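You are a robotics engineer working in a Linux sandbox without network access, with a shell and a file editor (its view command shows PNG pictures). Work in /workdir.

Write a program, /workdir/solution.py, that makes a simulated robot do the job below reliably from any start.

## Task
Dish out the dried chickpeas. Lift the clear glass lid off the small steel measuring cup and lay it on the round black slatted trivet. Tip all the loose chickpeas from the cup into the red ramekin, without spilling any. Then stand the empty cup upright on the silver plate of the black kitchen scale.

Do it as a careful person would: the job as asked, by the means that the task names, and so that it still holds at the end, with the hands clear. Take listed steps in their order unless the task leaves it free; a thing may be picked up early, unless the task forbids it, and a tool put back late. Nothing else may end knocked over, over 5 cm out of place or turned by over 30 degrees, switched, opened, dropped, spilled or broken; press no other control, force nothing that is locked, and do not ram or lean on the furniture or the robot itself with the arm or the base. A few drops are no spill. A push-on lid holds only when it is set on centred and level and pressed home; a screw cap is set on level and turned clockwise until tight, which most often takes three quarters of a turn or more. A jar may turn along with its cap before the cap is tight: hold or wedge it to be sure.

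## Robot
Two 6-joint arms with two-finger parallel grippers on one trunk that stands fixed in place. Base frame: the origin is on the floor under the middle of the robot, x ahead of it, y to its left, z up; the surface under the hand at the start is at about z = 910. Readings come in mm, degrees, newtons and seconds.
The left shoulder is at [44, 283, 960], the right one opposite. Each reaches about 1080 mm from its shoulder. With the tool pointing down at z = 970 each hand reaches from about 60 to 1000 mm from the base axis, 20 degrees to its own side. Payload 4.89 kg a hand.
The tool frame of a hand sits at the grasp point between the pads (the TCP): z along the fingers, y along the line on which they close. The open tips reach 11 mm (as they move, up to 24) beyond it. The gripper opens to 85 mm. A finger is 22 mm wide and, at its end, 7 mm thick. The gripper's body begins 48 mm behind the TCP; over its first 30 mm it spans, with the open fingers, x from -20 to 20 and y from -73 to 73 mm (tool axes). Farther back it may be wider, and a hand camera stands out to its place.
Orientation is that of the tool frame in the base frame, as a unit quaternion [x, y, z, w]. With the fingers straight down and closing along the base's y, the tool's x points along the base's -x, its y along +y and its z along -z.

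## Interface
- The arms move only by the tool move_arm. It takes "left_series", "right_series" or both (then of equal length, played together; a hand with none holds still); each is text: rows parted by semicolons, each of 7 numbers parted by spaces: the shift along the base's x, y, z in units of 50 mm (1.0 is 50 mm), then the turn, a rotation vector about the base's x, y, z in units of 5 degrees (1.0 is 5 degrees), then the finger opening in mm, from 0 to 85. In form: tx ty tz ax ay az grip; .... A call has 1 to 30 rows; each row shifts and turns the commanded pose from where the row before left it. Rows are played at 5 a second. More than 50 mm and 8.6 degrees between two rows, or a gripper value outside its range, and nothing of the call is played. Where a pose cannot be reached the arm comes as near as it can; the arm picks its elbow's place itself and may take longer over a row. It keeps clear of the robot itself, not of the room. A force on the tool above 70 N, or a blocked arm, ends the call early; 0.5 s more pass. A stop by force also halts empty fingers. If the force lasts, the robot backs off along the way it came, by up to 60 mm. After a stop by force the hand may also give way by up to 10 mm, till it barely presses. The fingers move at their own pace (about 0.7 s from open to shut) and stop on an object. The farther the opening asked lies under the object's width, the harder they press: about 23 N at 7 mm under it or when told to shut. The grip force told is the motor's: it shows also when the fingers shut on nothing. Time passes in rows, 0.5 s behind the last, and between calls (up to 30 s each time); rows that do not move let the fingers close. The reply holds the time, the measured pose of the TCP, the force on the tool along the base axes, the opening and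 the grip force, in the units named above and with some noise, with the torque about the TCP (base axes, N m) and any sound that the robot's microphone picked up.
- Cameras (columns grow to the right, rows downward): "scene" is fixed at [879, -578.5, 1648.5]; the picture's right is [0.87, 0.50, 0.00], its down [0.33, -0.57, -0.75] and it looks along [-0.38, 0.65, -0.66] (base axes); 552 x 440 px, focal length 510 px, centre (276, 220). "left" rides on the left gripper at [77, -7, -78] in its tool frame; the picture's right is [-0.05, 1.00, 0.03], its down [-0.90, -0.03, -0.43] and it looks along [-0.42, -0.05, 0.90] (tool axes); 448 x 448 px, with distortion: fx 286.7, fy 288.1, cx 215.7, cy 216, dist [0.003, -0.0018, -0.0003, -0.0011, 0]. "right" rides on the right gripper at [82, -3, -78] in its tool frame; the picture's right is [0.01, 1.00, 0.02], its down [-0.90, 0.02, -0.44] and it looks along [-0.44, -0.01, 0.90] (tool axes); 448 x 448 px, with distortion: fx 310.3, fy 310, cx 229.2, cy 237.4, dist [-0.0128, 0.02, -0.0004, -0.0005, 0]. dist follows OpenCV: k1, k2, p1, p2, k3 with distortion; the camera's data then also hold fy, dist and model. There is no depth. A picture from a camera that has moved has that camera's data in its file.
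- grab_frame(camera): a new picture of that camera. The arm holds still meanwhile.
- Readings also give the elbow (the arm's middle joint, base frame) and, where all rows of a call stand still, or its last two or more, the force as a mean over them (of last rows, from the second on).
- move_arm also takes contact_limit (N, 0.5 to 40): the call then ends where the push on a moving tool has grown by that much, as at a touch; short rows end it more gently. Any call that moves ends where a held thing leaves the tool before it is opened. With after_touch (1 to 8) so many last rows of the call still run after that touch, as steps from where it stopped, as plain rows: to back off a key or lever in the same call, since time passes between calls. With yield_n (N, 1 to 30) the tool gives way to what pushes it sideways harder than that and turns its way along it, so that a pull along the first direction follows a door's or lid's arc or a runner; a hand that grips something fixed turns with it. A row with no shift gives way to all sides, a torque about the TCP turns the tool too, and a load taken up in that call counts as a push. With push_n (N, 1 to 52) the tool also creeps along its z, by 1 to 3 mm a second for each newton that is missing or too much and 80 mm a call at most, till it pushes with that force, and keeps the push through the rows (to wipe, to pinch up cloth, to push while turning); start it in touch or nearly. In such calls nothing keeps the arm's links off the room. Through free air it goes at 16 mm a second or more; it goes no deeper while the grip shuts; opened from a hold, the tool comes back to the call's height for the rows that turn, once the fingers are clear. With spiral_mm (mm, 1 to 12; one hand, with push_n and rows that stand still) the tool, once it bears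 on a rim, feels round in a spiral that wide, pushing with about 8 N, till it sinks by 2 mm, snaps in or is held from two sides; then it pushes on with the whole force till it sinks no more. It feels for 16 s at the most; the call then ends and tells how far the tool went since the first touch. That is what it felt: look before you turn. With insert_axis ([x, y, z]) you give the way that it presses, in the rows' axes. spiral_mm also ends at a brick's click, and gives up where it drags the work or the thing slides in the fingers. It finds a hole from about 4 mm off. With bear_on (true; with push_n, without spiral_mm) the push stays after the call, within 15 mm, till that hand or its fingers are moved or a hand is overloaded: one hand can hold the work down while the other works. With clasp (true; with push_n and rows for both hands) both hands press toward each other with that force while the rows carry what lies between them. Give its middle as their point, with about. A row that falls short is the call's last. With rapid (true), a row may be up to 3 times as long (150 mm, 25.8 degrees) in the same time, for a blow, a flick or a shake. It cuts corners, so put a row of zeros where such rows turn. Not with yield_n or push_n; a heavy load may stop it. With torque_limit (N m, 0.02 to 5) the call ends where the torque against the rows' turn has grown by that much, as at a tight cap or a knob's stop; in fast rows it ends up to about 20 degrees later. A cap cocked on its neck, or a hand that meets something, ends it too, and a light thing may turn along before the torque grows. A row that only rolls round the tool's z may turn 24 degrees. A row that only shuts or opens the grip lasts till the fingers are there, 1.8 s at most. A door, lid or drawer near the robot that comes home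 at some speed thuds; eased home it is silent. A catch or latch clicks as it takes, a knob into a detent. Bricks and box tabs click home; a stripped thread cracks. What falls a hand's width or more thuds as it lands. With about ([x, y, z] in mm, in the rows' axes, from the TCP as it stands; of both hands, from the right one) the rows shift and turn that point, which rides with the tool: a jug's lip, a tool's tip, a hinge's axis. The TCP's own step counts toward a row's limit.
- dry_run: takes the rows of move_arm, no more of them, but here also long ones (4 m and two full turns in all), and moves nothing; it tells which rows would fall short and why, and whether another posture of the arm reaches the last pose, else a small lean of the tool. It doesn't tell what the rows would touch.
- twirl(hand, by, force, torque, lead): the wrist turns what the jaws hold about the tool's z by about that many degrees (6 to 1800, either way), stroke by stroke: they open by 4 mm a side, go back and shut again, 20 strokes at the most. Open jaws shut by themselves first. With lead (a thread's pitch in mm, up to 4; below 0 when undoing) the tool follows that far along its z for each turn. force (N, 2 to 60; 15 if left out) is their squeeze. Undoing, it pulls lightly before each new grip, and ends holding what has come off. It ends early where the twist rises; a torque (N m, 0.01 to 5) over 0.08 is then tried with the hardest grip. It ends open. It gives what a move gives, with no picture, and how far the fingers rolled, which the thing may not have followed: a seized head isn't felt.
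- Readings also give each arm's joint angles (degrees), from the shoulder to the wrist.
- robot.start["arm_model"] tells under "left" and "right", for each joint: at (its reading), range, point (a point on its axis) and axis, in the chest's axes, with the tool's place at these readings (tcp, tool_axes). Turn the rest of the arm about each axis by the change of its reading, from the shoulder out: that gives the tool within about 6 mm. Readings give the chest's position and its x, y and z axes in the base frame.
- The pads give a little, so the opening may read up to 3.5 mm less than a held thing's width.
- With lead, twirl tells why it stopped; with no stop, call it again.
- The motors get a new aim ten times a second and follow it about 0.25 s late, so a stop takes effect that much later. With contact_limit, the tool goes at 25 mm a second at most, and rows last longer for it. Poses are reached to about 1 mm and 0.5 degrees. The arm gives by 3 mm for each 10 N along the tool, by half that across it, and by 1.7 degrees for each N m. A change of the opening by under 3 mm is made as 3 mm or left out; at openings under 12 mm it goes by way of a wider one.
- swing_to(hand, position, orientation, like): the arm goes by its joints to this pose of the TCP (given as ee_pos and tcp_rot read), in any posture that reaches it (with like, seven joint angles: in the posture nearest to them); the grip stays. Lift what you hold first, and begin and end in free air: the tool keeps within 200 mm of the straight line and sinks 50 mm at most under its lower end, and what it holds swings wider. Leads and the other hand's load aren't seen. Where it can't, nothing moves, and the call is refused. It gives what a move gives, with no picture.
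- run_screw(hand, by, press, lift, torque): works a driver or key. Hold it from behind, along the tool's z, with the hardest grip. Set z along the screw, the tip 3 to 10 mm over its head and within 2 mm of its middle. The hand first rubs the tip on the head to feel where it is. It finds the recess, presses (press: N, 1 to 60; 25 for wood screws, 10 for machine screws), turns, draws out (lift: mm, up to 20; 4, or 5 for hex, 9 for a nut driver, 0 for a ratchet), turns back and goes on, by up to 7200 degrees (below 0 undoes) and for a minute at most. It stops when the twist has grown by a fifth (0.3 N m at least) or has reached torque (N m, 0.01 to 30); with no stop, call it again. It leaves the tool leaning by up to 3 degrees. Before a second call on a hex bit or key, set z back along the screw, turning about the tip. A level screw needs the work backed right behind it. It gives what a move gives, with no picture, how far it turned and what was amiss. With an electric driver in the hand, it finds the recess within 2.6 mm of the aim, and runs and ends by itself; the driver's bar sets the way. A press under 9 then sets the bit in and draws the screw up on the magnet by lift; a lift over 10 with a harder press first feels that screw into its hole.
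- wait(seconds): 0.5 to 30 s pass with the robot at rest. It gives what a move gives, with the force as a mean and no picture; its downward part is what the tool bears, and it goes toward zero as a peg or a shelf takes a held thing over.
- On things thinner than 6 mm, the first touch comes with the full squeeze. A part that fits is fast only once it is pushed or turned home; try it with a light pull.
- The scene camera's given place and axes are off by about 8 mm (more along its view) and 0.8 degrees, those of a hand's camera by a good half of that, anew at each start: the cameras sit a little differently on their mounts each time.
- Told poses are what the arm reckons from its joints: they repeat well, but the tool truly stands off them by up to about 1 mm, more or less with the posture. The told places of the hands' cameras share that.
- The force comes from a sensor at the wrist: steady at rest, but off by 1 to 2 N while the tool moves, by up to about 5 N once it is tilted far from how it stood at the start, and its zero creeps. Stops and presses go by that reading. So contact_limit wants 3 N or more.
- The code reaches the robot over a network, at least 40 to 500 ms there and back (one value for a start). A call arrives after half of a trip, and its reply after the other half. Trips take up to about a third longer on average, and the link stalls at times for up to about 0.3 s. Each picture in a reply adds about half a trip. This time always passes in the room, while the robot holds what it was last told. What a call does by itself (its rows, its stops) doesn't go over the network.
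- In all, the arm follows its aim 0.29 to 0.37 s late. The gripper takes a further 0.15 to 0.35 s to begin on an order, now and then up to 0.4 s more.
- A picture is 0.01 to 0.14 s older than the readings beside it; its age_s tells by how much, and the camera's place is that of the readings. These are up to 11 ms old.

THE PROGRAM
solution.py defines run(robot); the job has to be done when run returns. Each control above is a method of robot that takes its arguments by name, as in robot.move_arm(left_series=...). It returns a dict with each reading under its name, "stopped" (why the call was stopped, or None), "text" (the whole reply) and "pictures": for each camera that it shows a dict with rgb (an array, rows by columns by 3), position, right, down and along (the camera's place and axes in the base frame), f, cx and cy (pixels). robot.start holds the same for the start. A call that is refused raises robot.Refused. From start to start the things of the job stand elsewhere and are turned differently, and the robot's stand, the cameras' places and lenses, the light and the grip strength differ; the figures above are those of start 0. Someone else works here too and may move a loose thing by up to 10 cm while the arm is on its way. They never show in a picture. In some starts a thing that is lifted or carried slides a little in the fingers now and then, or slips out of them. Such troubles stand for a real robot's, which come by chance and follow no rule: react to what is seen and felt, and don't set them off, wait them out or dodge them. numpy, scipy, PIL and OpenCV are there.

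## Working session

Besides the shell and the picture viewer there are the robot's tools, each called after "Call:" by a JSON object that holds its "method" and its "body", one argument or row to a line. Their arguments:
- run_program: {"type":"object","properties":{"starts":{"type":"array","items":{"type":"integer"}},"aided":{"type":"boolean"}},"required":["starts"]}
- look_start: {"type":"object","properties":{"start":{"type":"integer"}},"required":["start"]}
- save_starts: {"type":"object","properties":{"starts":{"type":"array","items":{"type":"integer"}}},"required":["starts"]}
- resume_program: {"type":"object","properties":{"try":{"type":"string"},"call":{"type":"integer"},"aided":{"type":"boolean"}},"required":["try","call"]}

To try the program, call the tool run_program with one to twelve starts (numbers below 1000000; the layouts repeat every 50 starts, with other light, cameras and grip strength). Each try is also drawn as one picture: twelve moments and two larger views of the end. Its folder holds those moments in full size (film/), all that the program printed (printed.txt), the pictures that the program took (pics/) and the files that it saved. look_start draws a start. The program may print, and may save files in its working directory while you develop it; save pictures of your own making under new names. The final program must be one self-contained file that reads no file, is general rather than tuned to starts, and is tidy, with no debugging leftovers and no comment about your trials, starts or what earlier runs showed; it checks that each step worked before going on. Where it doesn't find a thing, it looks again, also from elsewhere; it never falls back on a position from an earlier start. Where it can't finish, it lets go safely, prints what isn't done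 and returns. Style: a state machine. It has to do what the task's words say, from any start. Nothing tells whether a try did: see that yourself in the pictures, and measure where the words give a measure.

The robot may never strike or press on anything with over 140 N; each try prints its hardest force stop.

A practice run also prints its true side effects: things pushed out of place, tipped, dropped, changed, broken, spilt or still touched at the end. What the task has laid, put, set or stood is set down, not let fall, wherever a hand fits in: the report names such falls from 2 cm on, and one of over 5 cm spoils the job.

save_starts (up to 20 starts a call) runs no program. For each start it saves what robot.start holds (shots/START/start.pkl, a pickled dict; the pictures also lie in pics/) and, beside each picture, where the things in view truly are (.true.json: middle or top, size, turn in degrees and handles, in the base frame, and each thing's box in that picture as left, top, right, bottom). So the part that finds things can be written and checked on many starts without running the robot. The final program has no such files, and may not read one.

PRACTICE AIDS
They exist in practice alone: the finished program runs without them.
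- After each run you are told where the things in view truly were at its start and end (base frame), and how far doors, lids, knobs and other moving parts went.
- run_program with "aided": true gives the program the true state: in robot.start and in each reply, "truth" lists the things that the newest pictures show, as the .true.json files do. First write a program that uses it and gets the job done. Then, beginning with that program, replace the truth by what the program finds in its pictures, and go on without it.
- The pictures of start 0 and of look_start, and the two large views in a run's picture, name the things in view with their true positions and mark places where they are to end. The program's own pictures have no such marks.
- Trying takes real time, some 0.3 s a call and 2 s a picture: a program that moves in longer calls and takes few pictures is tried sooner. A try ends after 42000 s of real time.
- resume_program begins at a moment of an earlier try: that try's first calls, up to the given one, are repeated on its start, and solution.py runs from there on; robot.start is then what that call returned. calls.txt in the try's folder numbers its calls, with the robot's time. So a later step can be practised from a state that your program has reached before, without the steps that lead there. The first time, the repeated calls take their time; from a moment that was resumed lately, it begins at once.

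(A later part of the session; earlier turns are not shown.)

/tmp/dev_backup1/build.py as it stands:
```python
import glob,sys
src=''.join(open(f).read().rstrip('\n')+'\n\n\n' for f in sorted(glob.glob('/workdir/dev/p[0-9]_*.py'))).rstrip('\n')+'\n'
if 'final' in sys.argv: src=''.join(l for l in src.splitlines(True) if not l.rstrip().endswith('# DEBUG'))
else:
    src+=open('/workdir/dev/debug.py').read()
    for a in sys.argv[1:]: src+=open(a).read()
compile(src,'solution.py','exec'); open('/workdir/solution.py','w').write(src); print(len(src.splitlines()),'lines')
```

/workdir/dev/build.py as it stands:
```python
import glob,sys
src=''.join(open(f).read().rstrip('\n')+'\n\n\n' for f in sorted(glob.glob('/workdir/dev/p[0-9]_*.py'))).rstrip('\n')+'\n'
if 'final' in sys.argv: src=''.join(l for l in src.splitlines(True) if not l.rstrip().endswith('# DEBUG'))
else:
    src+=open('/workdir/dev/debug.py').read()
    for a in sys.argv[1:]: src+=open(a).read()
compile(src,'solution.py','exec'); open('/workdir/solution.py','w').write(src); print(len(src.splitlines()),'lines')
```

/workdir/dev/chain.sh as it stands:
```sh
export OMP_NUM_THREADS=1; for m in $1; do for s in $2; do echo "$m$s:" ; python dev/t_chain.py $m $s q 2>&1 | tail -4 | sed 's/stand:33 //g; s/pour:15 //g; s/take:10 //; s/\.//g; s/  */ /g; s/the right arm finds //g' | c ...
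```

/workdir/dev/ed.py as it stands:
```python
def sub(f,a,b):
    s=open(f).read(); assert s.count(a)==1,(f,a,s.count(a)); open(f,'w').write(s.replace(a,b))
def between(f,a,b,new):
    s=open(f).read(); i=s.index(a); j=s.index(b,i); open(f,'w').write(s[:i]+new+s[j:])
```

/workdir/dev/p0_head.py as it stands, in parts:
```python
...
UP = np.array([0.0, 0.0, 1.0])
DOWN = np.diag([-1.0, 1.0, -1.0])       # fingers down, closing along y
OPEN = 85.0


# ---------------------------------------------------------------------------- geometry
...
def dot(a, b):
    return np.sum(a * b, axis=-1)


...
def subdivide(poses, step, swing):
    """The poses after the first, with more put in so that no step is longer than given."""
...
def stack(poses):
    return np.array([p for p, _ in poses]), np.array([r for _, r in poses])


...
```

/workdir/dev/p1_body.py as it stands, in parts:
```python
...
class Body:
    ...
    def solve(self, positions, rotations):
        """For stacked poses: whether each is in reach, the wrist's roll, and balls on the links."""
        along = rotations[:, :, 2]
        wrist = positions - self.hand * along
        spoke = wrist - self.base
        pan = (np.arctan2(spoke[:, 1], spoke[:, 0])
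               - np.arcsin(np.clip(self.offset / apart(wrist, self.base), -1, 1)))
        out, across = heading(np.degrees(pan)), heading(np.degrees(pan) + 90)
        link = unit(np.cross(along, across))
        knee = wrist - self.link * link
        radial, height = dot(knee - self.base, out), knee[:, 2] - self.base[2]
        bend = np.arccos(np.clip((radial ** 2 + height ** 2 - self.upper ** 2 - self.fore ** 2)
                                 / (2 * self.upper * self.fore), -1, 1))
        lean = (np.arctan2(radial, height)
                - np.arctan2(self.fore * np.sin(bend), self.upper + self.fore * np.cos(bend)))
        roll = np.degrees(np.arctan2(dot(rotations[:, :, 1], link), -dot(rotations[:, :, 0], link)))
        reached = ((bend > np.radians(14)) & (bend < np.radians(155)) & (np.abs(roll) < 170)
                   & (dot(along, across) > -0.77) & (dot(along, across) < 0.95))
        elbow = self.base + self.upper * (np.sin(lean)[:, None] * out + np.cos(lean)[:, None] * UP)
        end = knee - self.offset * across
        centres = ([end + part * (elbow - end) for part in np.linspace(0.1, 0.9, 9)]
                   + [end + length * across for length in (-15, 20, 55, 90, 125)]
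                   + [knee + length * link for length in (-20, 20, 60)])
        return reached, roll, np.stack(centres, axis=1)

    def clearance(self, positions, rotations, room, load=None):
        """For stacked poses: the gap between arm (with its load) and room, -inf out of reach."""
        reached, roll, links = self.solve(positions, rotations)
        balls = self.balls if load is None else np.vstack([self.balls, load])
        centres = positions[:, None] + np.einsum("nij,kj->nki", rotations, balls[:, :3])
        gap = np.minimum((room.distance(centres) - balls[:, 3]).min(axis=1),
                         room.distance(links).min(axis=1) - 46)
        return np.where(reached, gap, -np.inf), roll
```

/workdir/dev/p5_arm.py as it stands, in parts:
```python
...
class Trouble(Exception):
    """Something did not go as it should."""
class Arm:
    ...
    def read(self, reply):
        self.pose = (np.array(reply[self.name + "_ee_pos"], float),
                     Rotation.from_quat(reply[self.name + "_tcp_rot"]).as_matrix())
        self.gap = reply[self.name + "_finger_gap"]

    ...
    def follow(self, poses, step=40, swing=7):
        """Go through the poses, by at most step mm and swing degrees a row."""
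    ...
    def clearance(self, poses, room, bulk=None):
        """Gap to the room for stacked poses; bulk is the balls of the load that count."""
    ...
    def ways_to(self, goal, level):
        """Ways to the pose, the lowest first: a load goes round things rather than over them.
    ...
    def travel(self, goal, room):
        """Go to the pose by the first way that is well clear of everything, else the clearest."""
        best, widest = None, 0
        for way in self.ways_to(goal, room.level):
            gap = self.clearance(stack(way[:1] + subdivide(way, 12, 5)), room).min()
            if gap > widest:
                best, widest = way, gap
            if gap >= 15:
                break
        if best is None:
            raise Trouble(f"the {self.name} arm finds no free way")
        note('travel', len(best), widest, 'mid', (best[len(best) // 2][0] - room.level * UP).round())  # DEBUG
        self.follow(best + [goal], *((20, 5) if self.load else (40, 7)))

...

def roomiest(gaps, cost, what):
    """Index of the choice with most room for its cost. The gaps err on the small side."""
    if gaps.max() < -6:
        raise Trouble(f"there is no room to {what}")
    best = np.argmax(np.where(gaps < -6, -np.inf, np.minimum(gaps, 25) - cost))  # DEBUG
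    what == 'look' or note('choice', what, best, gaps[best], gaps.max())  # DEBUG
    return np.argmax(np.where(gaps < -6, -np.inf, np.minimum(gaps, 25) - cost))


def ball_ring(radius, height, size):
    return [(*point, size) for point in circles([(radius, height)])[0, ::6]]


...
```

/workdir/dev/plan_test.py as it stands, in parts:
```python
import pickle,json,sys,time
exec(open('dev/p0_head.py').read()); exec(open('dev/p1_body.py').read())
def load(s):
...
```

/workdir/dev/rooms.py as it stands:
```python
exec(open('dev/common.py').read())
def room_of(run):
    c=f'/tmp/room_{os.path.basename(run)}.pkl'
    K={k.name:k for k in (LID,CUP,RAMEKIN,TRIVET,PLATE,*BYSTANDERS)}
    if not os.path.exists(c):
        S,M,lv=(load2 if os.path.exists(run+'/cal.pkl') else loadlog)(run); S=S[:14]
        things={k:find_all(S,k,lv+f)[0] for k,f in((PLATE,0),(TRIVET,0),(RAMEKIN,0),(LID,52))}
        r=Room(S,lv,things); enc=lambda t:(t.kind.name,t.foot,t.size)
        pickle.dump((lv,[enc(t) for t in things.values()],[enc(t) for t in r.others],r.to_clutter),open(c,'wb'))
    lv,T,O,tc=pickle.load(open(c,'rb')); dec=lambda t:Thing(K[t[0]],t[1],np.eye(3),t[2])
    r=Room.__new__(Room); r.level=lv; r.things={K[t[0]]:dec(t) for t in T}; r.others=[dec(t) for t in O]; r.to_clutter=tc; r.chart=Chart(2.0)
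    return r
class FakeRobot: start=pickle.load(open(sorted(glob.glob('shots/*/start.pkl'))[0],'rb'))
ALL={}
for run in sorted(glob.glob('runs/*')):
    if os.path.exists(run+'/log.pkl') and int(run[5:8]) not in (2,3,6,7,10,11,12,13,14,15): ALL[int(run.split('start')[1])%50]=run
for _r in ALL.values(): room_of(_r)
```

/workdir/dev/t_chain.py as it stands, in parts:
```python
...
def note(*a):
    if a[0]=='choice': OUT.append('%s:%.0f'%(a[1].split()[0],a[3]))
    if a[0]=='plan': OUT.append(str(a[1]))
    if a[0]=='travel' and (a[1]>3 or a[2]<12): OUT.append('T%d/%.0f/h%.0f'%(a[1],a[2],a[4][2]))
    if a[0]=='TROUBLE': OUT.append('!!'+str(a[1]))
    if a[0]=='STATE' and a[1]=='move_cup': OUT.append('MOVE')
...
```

```bash
cd /workdir && python - <<'EOF'
exec(open('dev/ed.py').read())
f='dev/p1_body.py'
sub(f,'''        """For stacked poses: whether each is in reach, the wrist's roll, and balls on the links."""
''','''        """For stacked poses: the reach to spare, the wrist's roll, and balls on the links.

        The reach to spare counts like a gap: it falls to TIGHT as a joint comes to its limit.
        """
''')
between(f,"        bend = np.arccos(np.clip((radial ** 2","        lean = (np.arctan2(radial",
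'''        span = np.hypot(radial, height)
        bend = np.arccos(np.clip((span ** 2 - self.upper ** 2 - self.fore ** 2)
                                 / (2 * self.upper * self.fore), -1, 1))
''')
between(f,"        reached = ((bend >","        elbow = self.base",
'''        sideways = np.degrees(np.arcsin(dot(along, across).clip(-1, 1)))
        spare = TIGHT + np.min([3 * (self.upper + self.fore - 6 - span), 3 * (span - 180),
                                10 * (170 - abs(roll)), 10 * (sideways + 50.4),
                                10 * (72 - sideways)], axis=0)
''')
sub(f,"        return reached, roll, np.stack(centres, axis=1)","        return spare, roll, np.stack(centres, axis=1)")
sub(f,'''        """For stacked poses: the gap between arm (with its load) and room, -inf out of reach."""
        reached, roll, links''','''        """For stacked poses: the gap between the arm, with its load, and the room; and the roll."""
        spare, roll, links''')
sub(f,"        return np.where(reached, gap, -np.inf), roll","        return np.minimum(gap, spare), roll")
sub('dev/p0_head.py',"OPEN = 85.0\n","OPEN = 85.0\nTIGHT = -6                              # the least gap that will do, as gaps err on the small side\n")
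f='dev/p5_arm.py'
sub(f,'''        best, widest = None, 0
''','''        best, widest = None, min(0, self.clearance(stack([self.pose, goal]), room).min() - 3)
''')
between(f,"def roomiest(","def ball_ring",'''def roomiest(gaps, cost, what):
    """Index of the choice with most room for its cost."""
    if gaps.max() < TIGHT:
        raise Trouble(f"there is no room to {what}")
    best = np.argmax(np.where(gaps < TIGHT, -np.inf, np.minimum(gaps, 25) - cost))  # DEBUG
    what == 'look' or note('choice', what, best, gaps[best], gaps.max())  # DEBUG
    return np.argmax(np.where(gaps < TIGHT, -np.inf, np.minimum(gaps, 25) - cost))


''')
EOF
time sh dev/chain.sh "- r c p t y" "1 2"; OMP_NUM_THREADS=1 python dev/t_chain.py - 1 2>&1 | tail -20 | cut -c1-200
```

```text
-1:
-2:
r1:
r2:
c1:
c2:
p1:
p2:
t1:
t2:
y1:
y2:
 0  4s take:10 take:-1 pour:7 T9/17/h110 pour:15 [280. -60.   0.   0.] T22/18/h210 pour:15 [280. -60.   0.   0.] stand:33 T22/16/h168 stand:33 stand:33 OK
 1  2s take:10 take:10 pour:15 T7/17/h110 pour:15 [180.  60.   0.  30.] pour:15 [185.  60.   0.  25.] stand:27 stand:27 stand:27 OK
 2  2s take:10 take:26 pour:15 T7/18/h110 pour:15 [170.  60.   0.  30.] T7/15/h97 pour:15 [175.  60.   0.  15.] stand:33 stand:33 stand:33 OK
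 3  2s take:10 take:2 pour:13 T7/17/h110 pour:15 [180.  90. -15.  30.] T9/15/h98 pour:15 [180.  90. -15.  25.] stand:33 T7/15/h99 stand:33 T4/23/h103 stand:33 OK
 4  6s take:10 take:25 pour:13 T16/14/h103 pour:13 [300.   0.   0.   0.] T18/13/h173 pour:13 [300.   0.   0.   0.] stand:33 T20/13/h180 stand:33 stand:33 OK
 5  2s take:10 take:19 pour:15 T7/24/h98 pour:15 [160.  90.  15.   0.] T9/15/h97 pour:15 [165.  90.  15.   0.] stand:31 stand:33 stand:33 OK
 6  4s take:10 take:0 pour:15 T16/24/h108 pour:15 [300.   0.   0.   0.] pour:15 [305.   0.   0.   0.] stand:33 T20/16/h169 stand:33 stand:33 OK
 7  2s take:10 take:15 pour:15 T7/16/h113 pour:15 [170.  90.   0.  30.] pour:15 [170.  90.   0.  20.] stand:25 T7/15/h99 stand:33 stand:33 OK
 8  3s take:10 take:25 pour:15 T17/21/h168 pour:15 [300.   0.   0.   0.] pour:15 [300.   0.   0.   0.] stand:33 T20/17/h180 stand:33 stand:33 OK
 9  2s take:10 take:11 pour:14 T7/17/h110 pour:14 [180.  60.   0.  30.] pour:15 [175.  60.   0.  25.] stand:33 T7/15/h99 stand:33 stand:33 OK
10  2s take:10 take:26 pour:15 T4/16/h114 pour:15 [220. 120.   0.  30.] pour:15 [220. 120.   0.  30.] stand:33 T7/15/h99 stand:33 stand:33 OK
11  2s take:10 take:29 pour:15 T7/17/h110 pour:15 [170.  60.  15.   0.] pour:15 [170.  60.  15.   0.] stand:33 stand:33 stand:33 OK
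12  2s take:10 take:26 pour:12 T4/19/h110 pour:12 [210.  90.   0.  30.] pour:15 [210.  90.   0.  35.] stand:33 T7/15/h99 stand:33 stand:33 OK
13  5s take:10 take:28 MOVE set:24 T16/24/h159 T13/35/h139 take:26 T16/15/h178 pour:13 T12/25/h97 pour:13 [310. -30.  15.   0.] pour:15 [310. -30.  15.   5.] stand:30 T22/23/h210 stand:30 stand:30 OK
14  2s take:10 take:7 pour:13 T9/15/h133 pour:13 [80.  0.  0.  0.] T9/16/h140 pour:15 [85.  0.  0.  0.] stand:24 stand:24 stand:24 OK
15  3s take:10 take:28 pour:15 T7/17/h110 pour:14 [320.  30.   0.   0.] T20/24/h210 pour:15 [320.  30.   0.   5.] stand:33 T20/16/h169 stand:33 stand:33 OK
16  2s take:10 take:26 pour:15 T7/18/h110 pour:15 [160.  60.   0.   0.] pour:15 [160.  60.   0.   0.] stand:33 stand:33 stand:33 OK
17  3s take:10 take:11 pour:15 T12/26/h97 pour:15 [280. -60.   0.   0.] pour:15 [275. -60.   0.   0.] stand:33 T22/16/h168 stand:33 stand:33 OK
18  6s take:10 take:14 pour:14 T20/14/h173 pour:14 [300.   0.   0.   0.] T21/14/h173 pour:14 [300.   0.   0.   0.] stand:33 T20/14/h174 stand:33 stand:33 OK
19  3s take:10 take:12 pour:15 T19/31/h168 pour:15 [280. -60. -15.  30.] pour:15 [280. -60. -15.  20.] stand:33 T25/16/h169 stand:33 stand:33 OK
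real	6m53.871s
user	11m30.818s
sys	0m27.821s
```

```bash
cd /workdir && for r in runs/01[6789]_* runs/020_*; do echo -n "$(basename $r) $(grep -m1 '^plan' $r/trace.txt | tr -s ' ') "; grep -o 'TROUBLE.*' $r/trace.txt | cut -c9-40 | tr '\n' ';' | cut -c1-80; echo; done | grep -v '^$'; grep -h -B1 'slipped' runs/0*/trace.txt | grep inhand | cut -c1-150
```

```text
016_start11 plan (np.float64(180.0), np.float64(80.0), np.float64(0.0)) stopped in row 30 (right hand): ;there is no room to pour;there is no room to po
016_start19  the lid slipped out of the finge;there is no room to pour;there is no room to po
016_start53 plan (np.float64(150.0), np.float64(20.0), np.float64(20.0)) 
016_start55 plan (np.float64(170.0), np.float64(100.0), np.float64(10.0)) 
016_start56 plan (np.float64(110.0), np.float64(0.0), np.float64(0.0)) the cup slipped out of the finge;
016_start57 plan (np.float64(170.0), np.float64(40.0), np.float64(0.0)) 
017_start11 plan [290. -60. 0. 0.] the lid slipped out of the finge;the right arm finds no free way;the right arm f
017_start19 plan [290. -60. -15. 1.] the right arm finds no free way;the right arm finds no free way;the right arm fi
017_start50 plan [290. -60. 0. 0.] the lid slipped out of the finge;the right arm finds no free way;the right arm f
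017_start58 plan [290. 0. 0. 0.] the right arm finds no free way;the right arm finds no free way;the right arm fi
017_start59 plan [290. -60. 0. 0.] the right arm finds no free way;the right arm finds no free way;the right arm fi
017_start60 plan [290. -60. 0. 0.] the right arm finds no free way;the right arm finds no free way;the right arm fi
017_start62 plan [320. -30. 0. 0.] the right arm finds no free way;the right arm finds no free way;the right arm fi
017_start63 plan [310. -30. 15. 0.] the right arm finds no free way;the right arm finds no free way;the right arm fi
018_start101 plan [170. 60. 0. 1.] 
018_start66 plan [160. 60. 0. 0.] 
018_start69 plan [290. -60. -15. 1.] 
019_start11 plan [170. 60. 15. 0.] 
019_start50 plan [170. 90. 0. 30.] there is no room to pour;
019_start58 plan [290. 0. 0. 0.] 
019_start60 plan [220. 120. 0. 30.] 
019_start63 plan [300. 0. 15. 30.] the cup slipped out of the finge;
019_start64 plan [ 80. -30. 0. 0.] the lid slipped out of the finge;the cup slipped out of the finge;
019_start65 plan [170. 30. 0. 30.] 
019_start67 plan [280. -60. 0. 0.] 
020_start102 plan [170. 60. 0. 30.] 
020_start103 plan [180. 90. -15. 30.] the lid slipped out of the finge;
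020_start104 plan [300. 0. 0. 0.] the right arm finds no free way;the right arm finds no free way;the right arm fi
020_start105 plan [160. 90. 15. 0.] the cup slipped out of the finge;
020_start106 plan [300. 0. 0. 0.] the lid slipped out of the finge;
020_start113 plan [300. 0. 15. 30.] 
  l 92.50 5 [ 453.   41. 1011.] err 0.47 gap 57.20 F [-0.6, 1.1, -0.1]  inhand [ 0.1 -0.9 36.2] tilt 0 stopped in row 5 (left hand): the held thing le
  r 121.90 8 [ 464. -101. 1003.] err 10.90 gap 56.40 F [0.2, 2.5, 2.4]  inhand [-71.8  14.3  28.4] tilt 0 stopped in row 6 (right hand): the held thin
  r 138.90 8 [ 471.  -93. 1004.] err 18.30 gap 56.20 F [-0.4, -2.1, -4.2]  inhand [-72.7  -4.8  12.4] tilt 0 stopped in row 6 (right hand): the held t
  r 118.00 8 [ 482.    4. 1008.] err 20.71 gap 55.20 F [-0.7, 0.5, 0.0]  inhand [-71.8  -1.   11.8] tilt 0 stopped in row 5 (right hand): the held thi
  r 142.40 23 [ 768.  -39. 1079.] err 47.18 gap 55.20 F [-0.6, 0.2, 0.7]  inhand [-139.8  -17.9   40.1] tilt 0 stopped in row 19 (right hand): the hel
  r 123.00 8 [488. -67. 994.] err 21.00 gap 56.40 F [0.7, 0.3, -1.7]  inhand [-73.1  -2.6   9.8] tilt 0 stopped in row 5 (right hand): the held thing 
  l 75.40 15 [ 509.   88. 1024.] err 149.99 gap 57.20 F [0.1, -0.8, -0.2]  inhand [-2.   3.2 97. ] tilt 0 MOVED measuring cup [ 0. -8.  0.] yaw -87.0 
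  r 130.70 8 [ 404.   21. 1016.] err 0.24 gap 56.00 F [1.0, -0.3, -0.8]  inhand [-74.5  31.2  41.5] tilt 0 stopped in row 8 (right hand): the held thi
  l 99.30 3 [462. 268. 970.] err 0.42 gap 57.20 F [-0.2, 0.4, 0.9]  inhand [-2.3 -2.2 29.4] tilt 0 stopped in row 3 (left hand): the held thing left t
  l 87.00 5 [ 421.   17. 1007.] err 0.73 gap 57.20 F [-0.5, -1.1, -0.9]  inhand [ 0.9 -0.8 35.7] tilt 0 stopped in row 5 (left hand): the held thing l
  r 135.50 8 [ 429.   34. 1013.] err 1.43 gap 56.30 F [2.2, 2.1, 0.0]  inhand [-77.5   7.4  36.7] tilt 0 stopped in row 8 (right hand): the held thing
  l 90.70 16 [ 514.   29. 1008.] err 108.30 gap 57.20 F [0.3, 0.3, 0.2]  inhand [ 16.5 -42.1  95.9] tilt 0 stopped in row 9 (left hand): the held thin
  r 182.80 8 [ 465. -102.  992.] err 19.91 gap 56.40 F [-1.9, -0.2, 1.7]  inhand [-67.2  14.3  15.7] tilt 0 stopped in row 5 (right hand): the held th
  l 98.20 15 [ 451.   18. 1009.] err 141.34 gap 58.30 F [0.2, -0.5, 0.4]  inhand [ 6.7 -3.3 95.4] tilt 0 MOVED measuring cup [-2. -7.  0.] yaw -96.0 t
  r 158.10 8 [478.  29. 996.] err 16.41 gap 55.10 F [0.3, 3.8, 3.3]  inhand [-69.6  20.2  20. ] tilt 0 stopped in row 6 (right hand): the held thing l
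  l 83.50 5 [ 403.   21. 1002.] err 0.73 gap 57.10 F [-0.3, -0.3, -0.3]  inhand [ 0.4 -1.3 36.4] tilt 0 stopped in row 5 (left hand): the held thing l
```

```bash
cd /workdir && python - <<'EOF'
exec(open('dev/ed.py').read())
f='dev/p5_arm.py'
between(f,"        best, widest = None, min(0,","        self.follow(best + [goal]",'''        here, there = self.clearance(stack([self.pose, goal]), room)
        needed = min(0, here - 3, max(there, TIGHT) - 3)
        best, least = None, np.inf
        for way in self.ways_to(goal, room.level):
            gaps = self.clearance(stack(way[:1] + subdivide(way, 12, 5)), room)
            squeeze = np.sum((15 - gaps).clip(0) ** 2)
            if gaps.min() > needed and squeeze < least:
                best, least = way, squeeze
                widest = gaps.min()  # DEBUG
            if least < 10:
                break
        if best is None:
            raise Trouble(f"the {self.name} arm finds no free way")
        note('travel', len(best), widest, 'mid', (best[len(best) // 2][0] - room.level * UP).round())  # DEBUG
''')
EOF
time sh dev/chain.sh "- r c p t y" "3"; OMP_NUM_THREADS=1 python dev/t_chain.py - 1 2>&1 | tail -20 | cut -c1-200
```

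```text
-3:
r3:
 5 2s take:19 !!there is no room to pour !!there is no room to pour set:24 
c3:
p3:
t3:
y3:
 0  4s take:10 take:-1 pour:7 T9/17/h110 pour:15 [280. -60.   0.   0.] T22/18/h210 pour:15 [280. -60.   0.   0.] stand:33 T22/16/h168 stand:33 stand:33 OK
 1  2s take:10 take:10 pour:15 T7/17/h110 pour:15 [180.  60.   0.  30.] T4/13/h101 pour:15 [185.  60.   0.  25.] stand:27 stand:27 stand:27 OK
 2  2s take:10 take:26 pour:15 T7/18/h110 pour:15 [170.  60.   0.  30.] T4/13/h101 pour:15 [175.  60.   0.  15.] stand:33 stand:33 stand:33 OK
 3  2s take:10 take:2 pour:13 T7/17/h110 pour:15 [180.  90. -15.  30.] T7/15/h98 pour:15 [180.  90. -15.  25.] stand:33 stand:33 T2/12/h109 stand:33 OK
 4  3s take:10 take:25 pour:13 T16/14/h103 pour:13 [300.   0.   0.   0.] T7/13/h102 pour:13 [300.   0.   0.   0.] stand:33 T20/13/h180 stand:33 stand:33 OK
 5  2s take:10 take:19 pour:15 T7/24/h98 pour:15 [160.  90.  15.   0.] T7/15/h97 pour:15 [165.  90.  15.   0.] stand:31 stand:33 stand:33 OK
 6  3s take:10 take:0 pour:15 T16/24/h108 pour:15 [300.   0.   0.   0.] pour:15 [305.   0.   0.   0.] stand:33 T20/16/h169 stand:33 stand:33 OK
 7  2s take:10 take:15 pour:15 T4/13/h114 pour:15 [170.  90.   0.  30.] pour:15 [170.  90.   0.  20.] stand:25 stand:33 stand:33 OK
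 8  4s take:10 take:25 pour:15 T17/21/h168 pour:15 [300.   0.   0.   0.] pour:15 [300.   0.   0.   0.] stand:33 T20/17/h180 stand:33 stand:33 OK
 9  2s take:10 take:11 pour:14 T7/17/h110 pour:14 [180.  60.   0.  30.] T4/13/h101 pour:15 [175.  60.   0.  25.] stand:33 stand:33 stand:33 OK
10  2s take:10 take:26 pour:15 pour:15 [220. 120.   0.  30.] pour:15 [220. 120.   0.  30.] stand:33 T4/14/h96 stand:33 stand:33 OK
11  2s take:10 take:29 pour:15 T7/17/h110 pour:15 [170.  60.  15.   0.] T4/15/h105 pour:15 [170.  60.  15.   0.] stand:33 stand:33 stand:33 OK
12  2s take:10 take:26 pour:12 T4/19/h110 pour:12 [210.  90.   0.  30.] pour:15 [210.  90.   0.  35.] stand:33 stand:33 stand:33 OK
13  5s take:10 take:28 MOVE set:24 T16/24/h159 T13/35/h139 take:26 T13/13/h111 pour:13 T12/25/h97 pour:13 [310. -30.  15.   0.] pour:15 [310. -30.  15.   5.] stand:30 T22/14/h195 stand:30 stand:30 OK
14  2s take:10 take:7 pour:13 T7/14/h133 pour:13 [80.  0.  0.  0.] T7/13/h132 pour:15 [85.  0.  0.  0.] stand:24 stand:24 stand:24 OK
15  3s take:10 take:28 pour:15 T7/17/h110 pour:14 [320.  30.   0.   0.] T10/13/h160 pour:15 [320.  30.   0.   5.] stand:33 T20/16/h169 stand:33 stand:33 OK
16  2s take:10 take:26 pour:15 T7/18/h110 pour:15 [160.  60.   0.   0.] T4/13/h101 pour:15 [160.  60.   0.   0.] stand:33 stand:33 stand:33 OK
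17  3s take:10 take:11 pour:15 T12/26/h97 pour:15 [280. -60.   0.   0.] T4/13/h101 pour:15 [275. -60.   0.   0.] stand:33 T22/16/h168 stand:33 stand:33 OK
18  3s take:10 take:14 pour:14 T16/14/h103 pour:14 [300.   0.   0.   0.] T7/14/h103 pour:14 [300.   0.   0.   0.] stand:33 T20/14/h174 stand:33 stand:33 OK
19  3s take:10 take:12 pour:15 T19/31/h168 pour:15 [280. -60. -15.  30.] T4/13/h102 pour:15 [280. -60. -15.  20.] stand:33 T25/16/h169 stand:33 stand:33 OK
real	3m2.617s
user	5m17.065s
sys	0m13.651s
```

```bash
cd /workdir && python dev/build.py
```

```text
1234 lines
```

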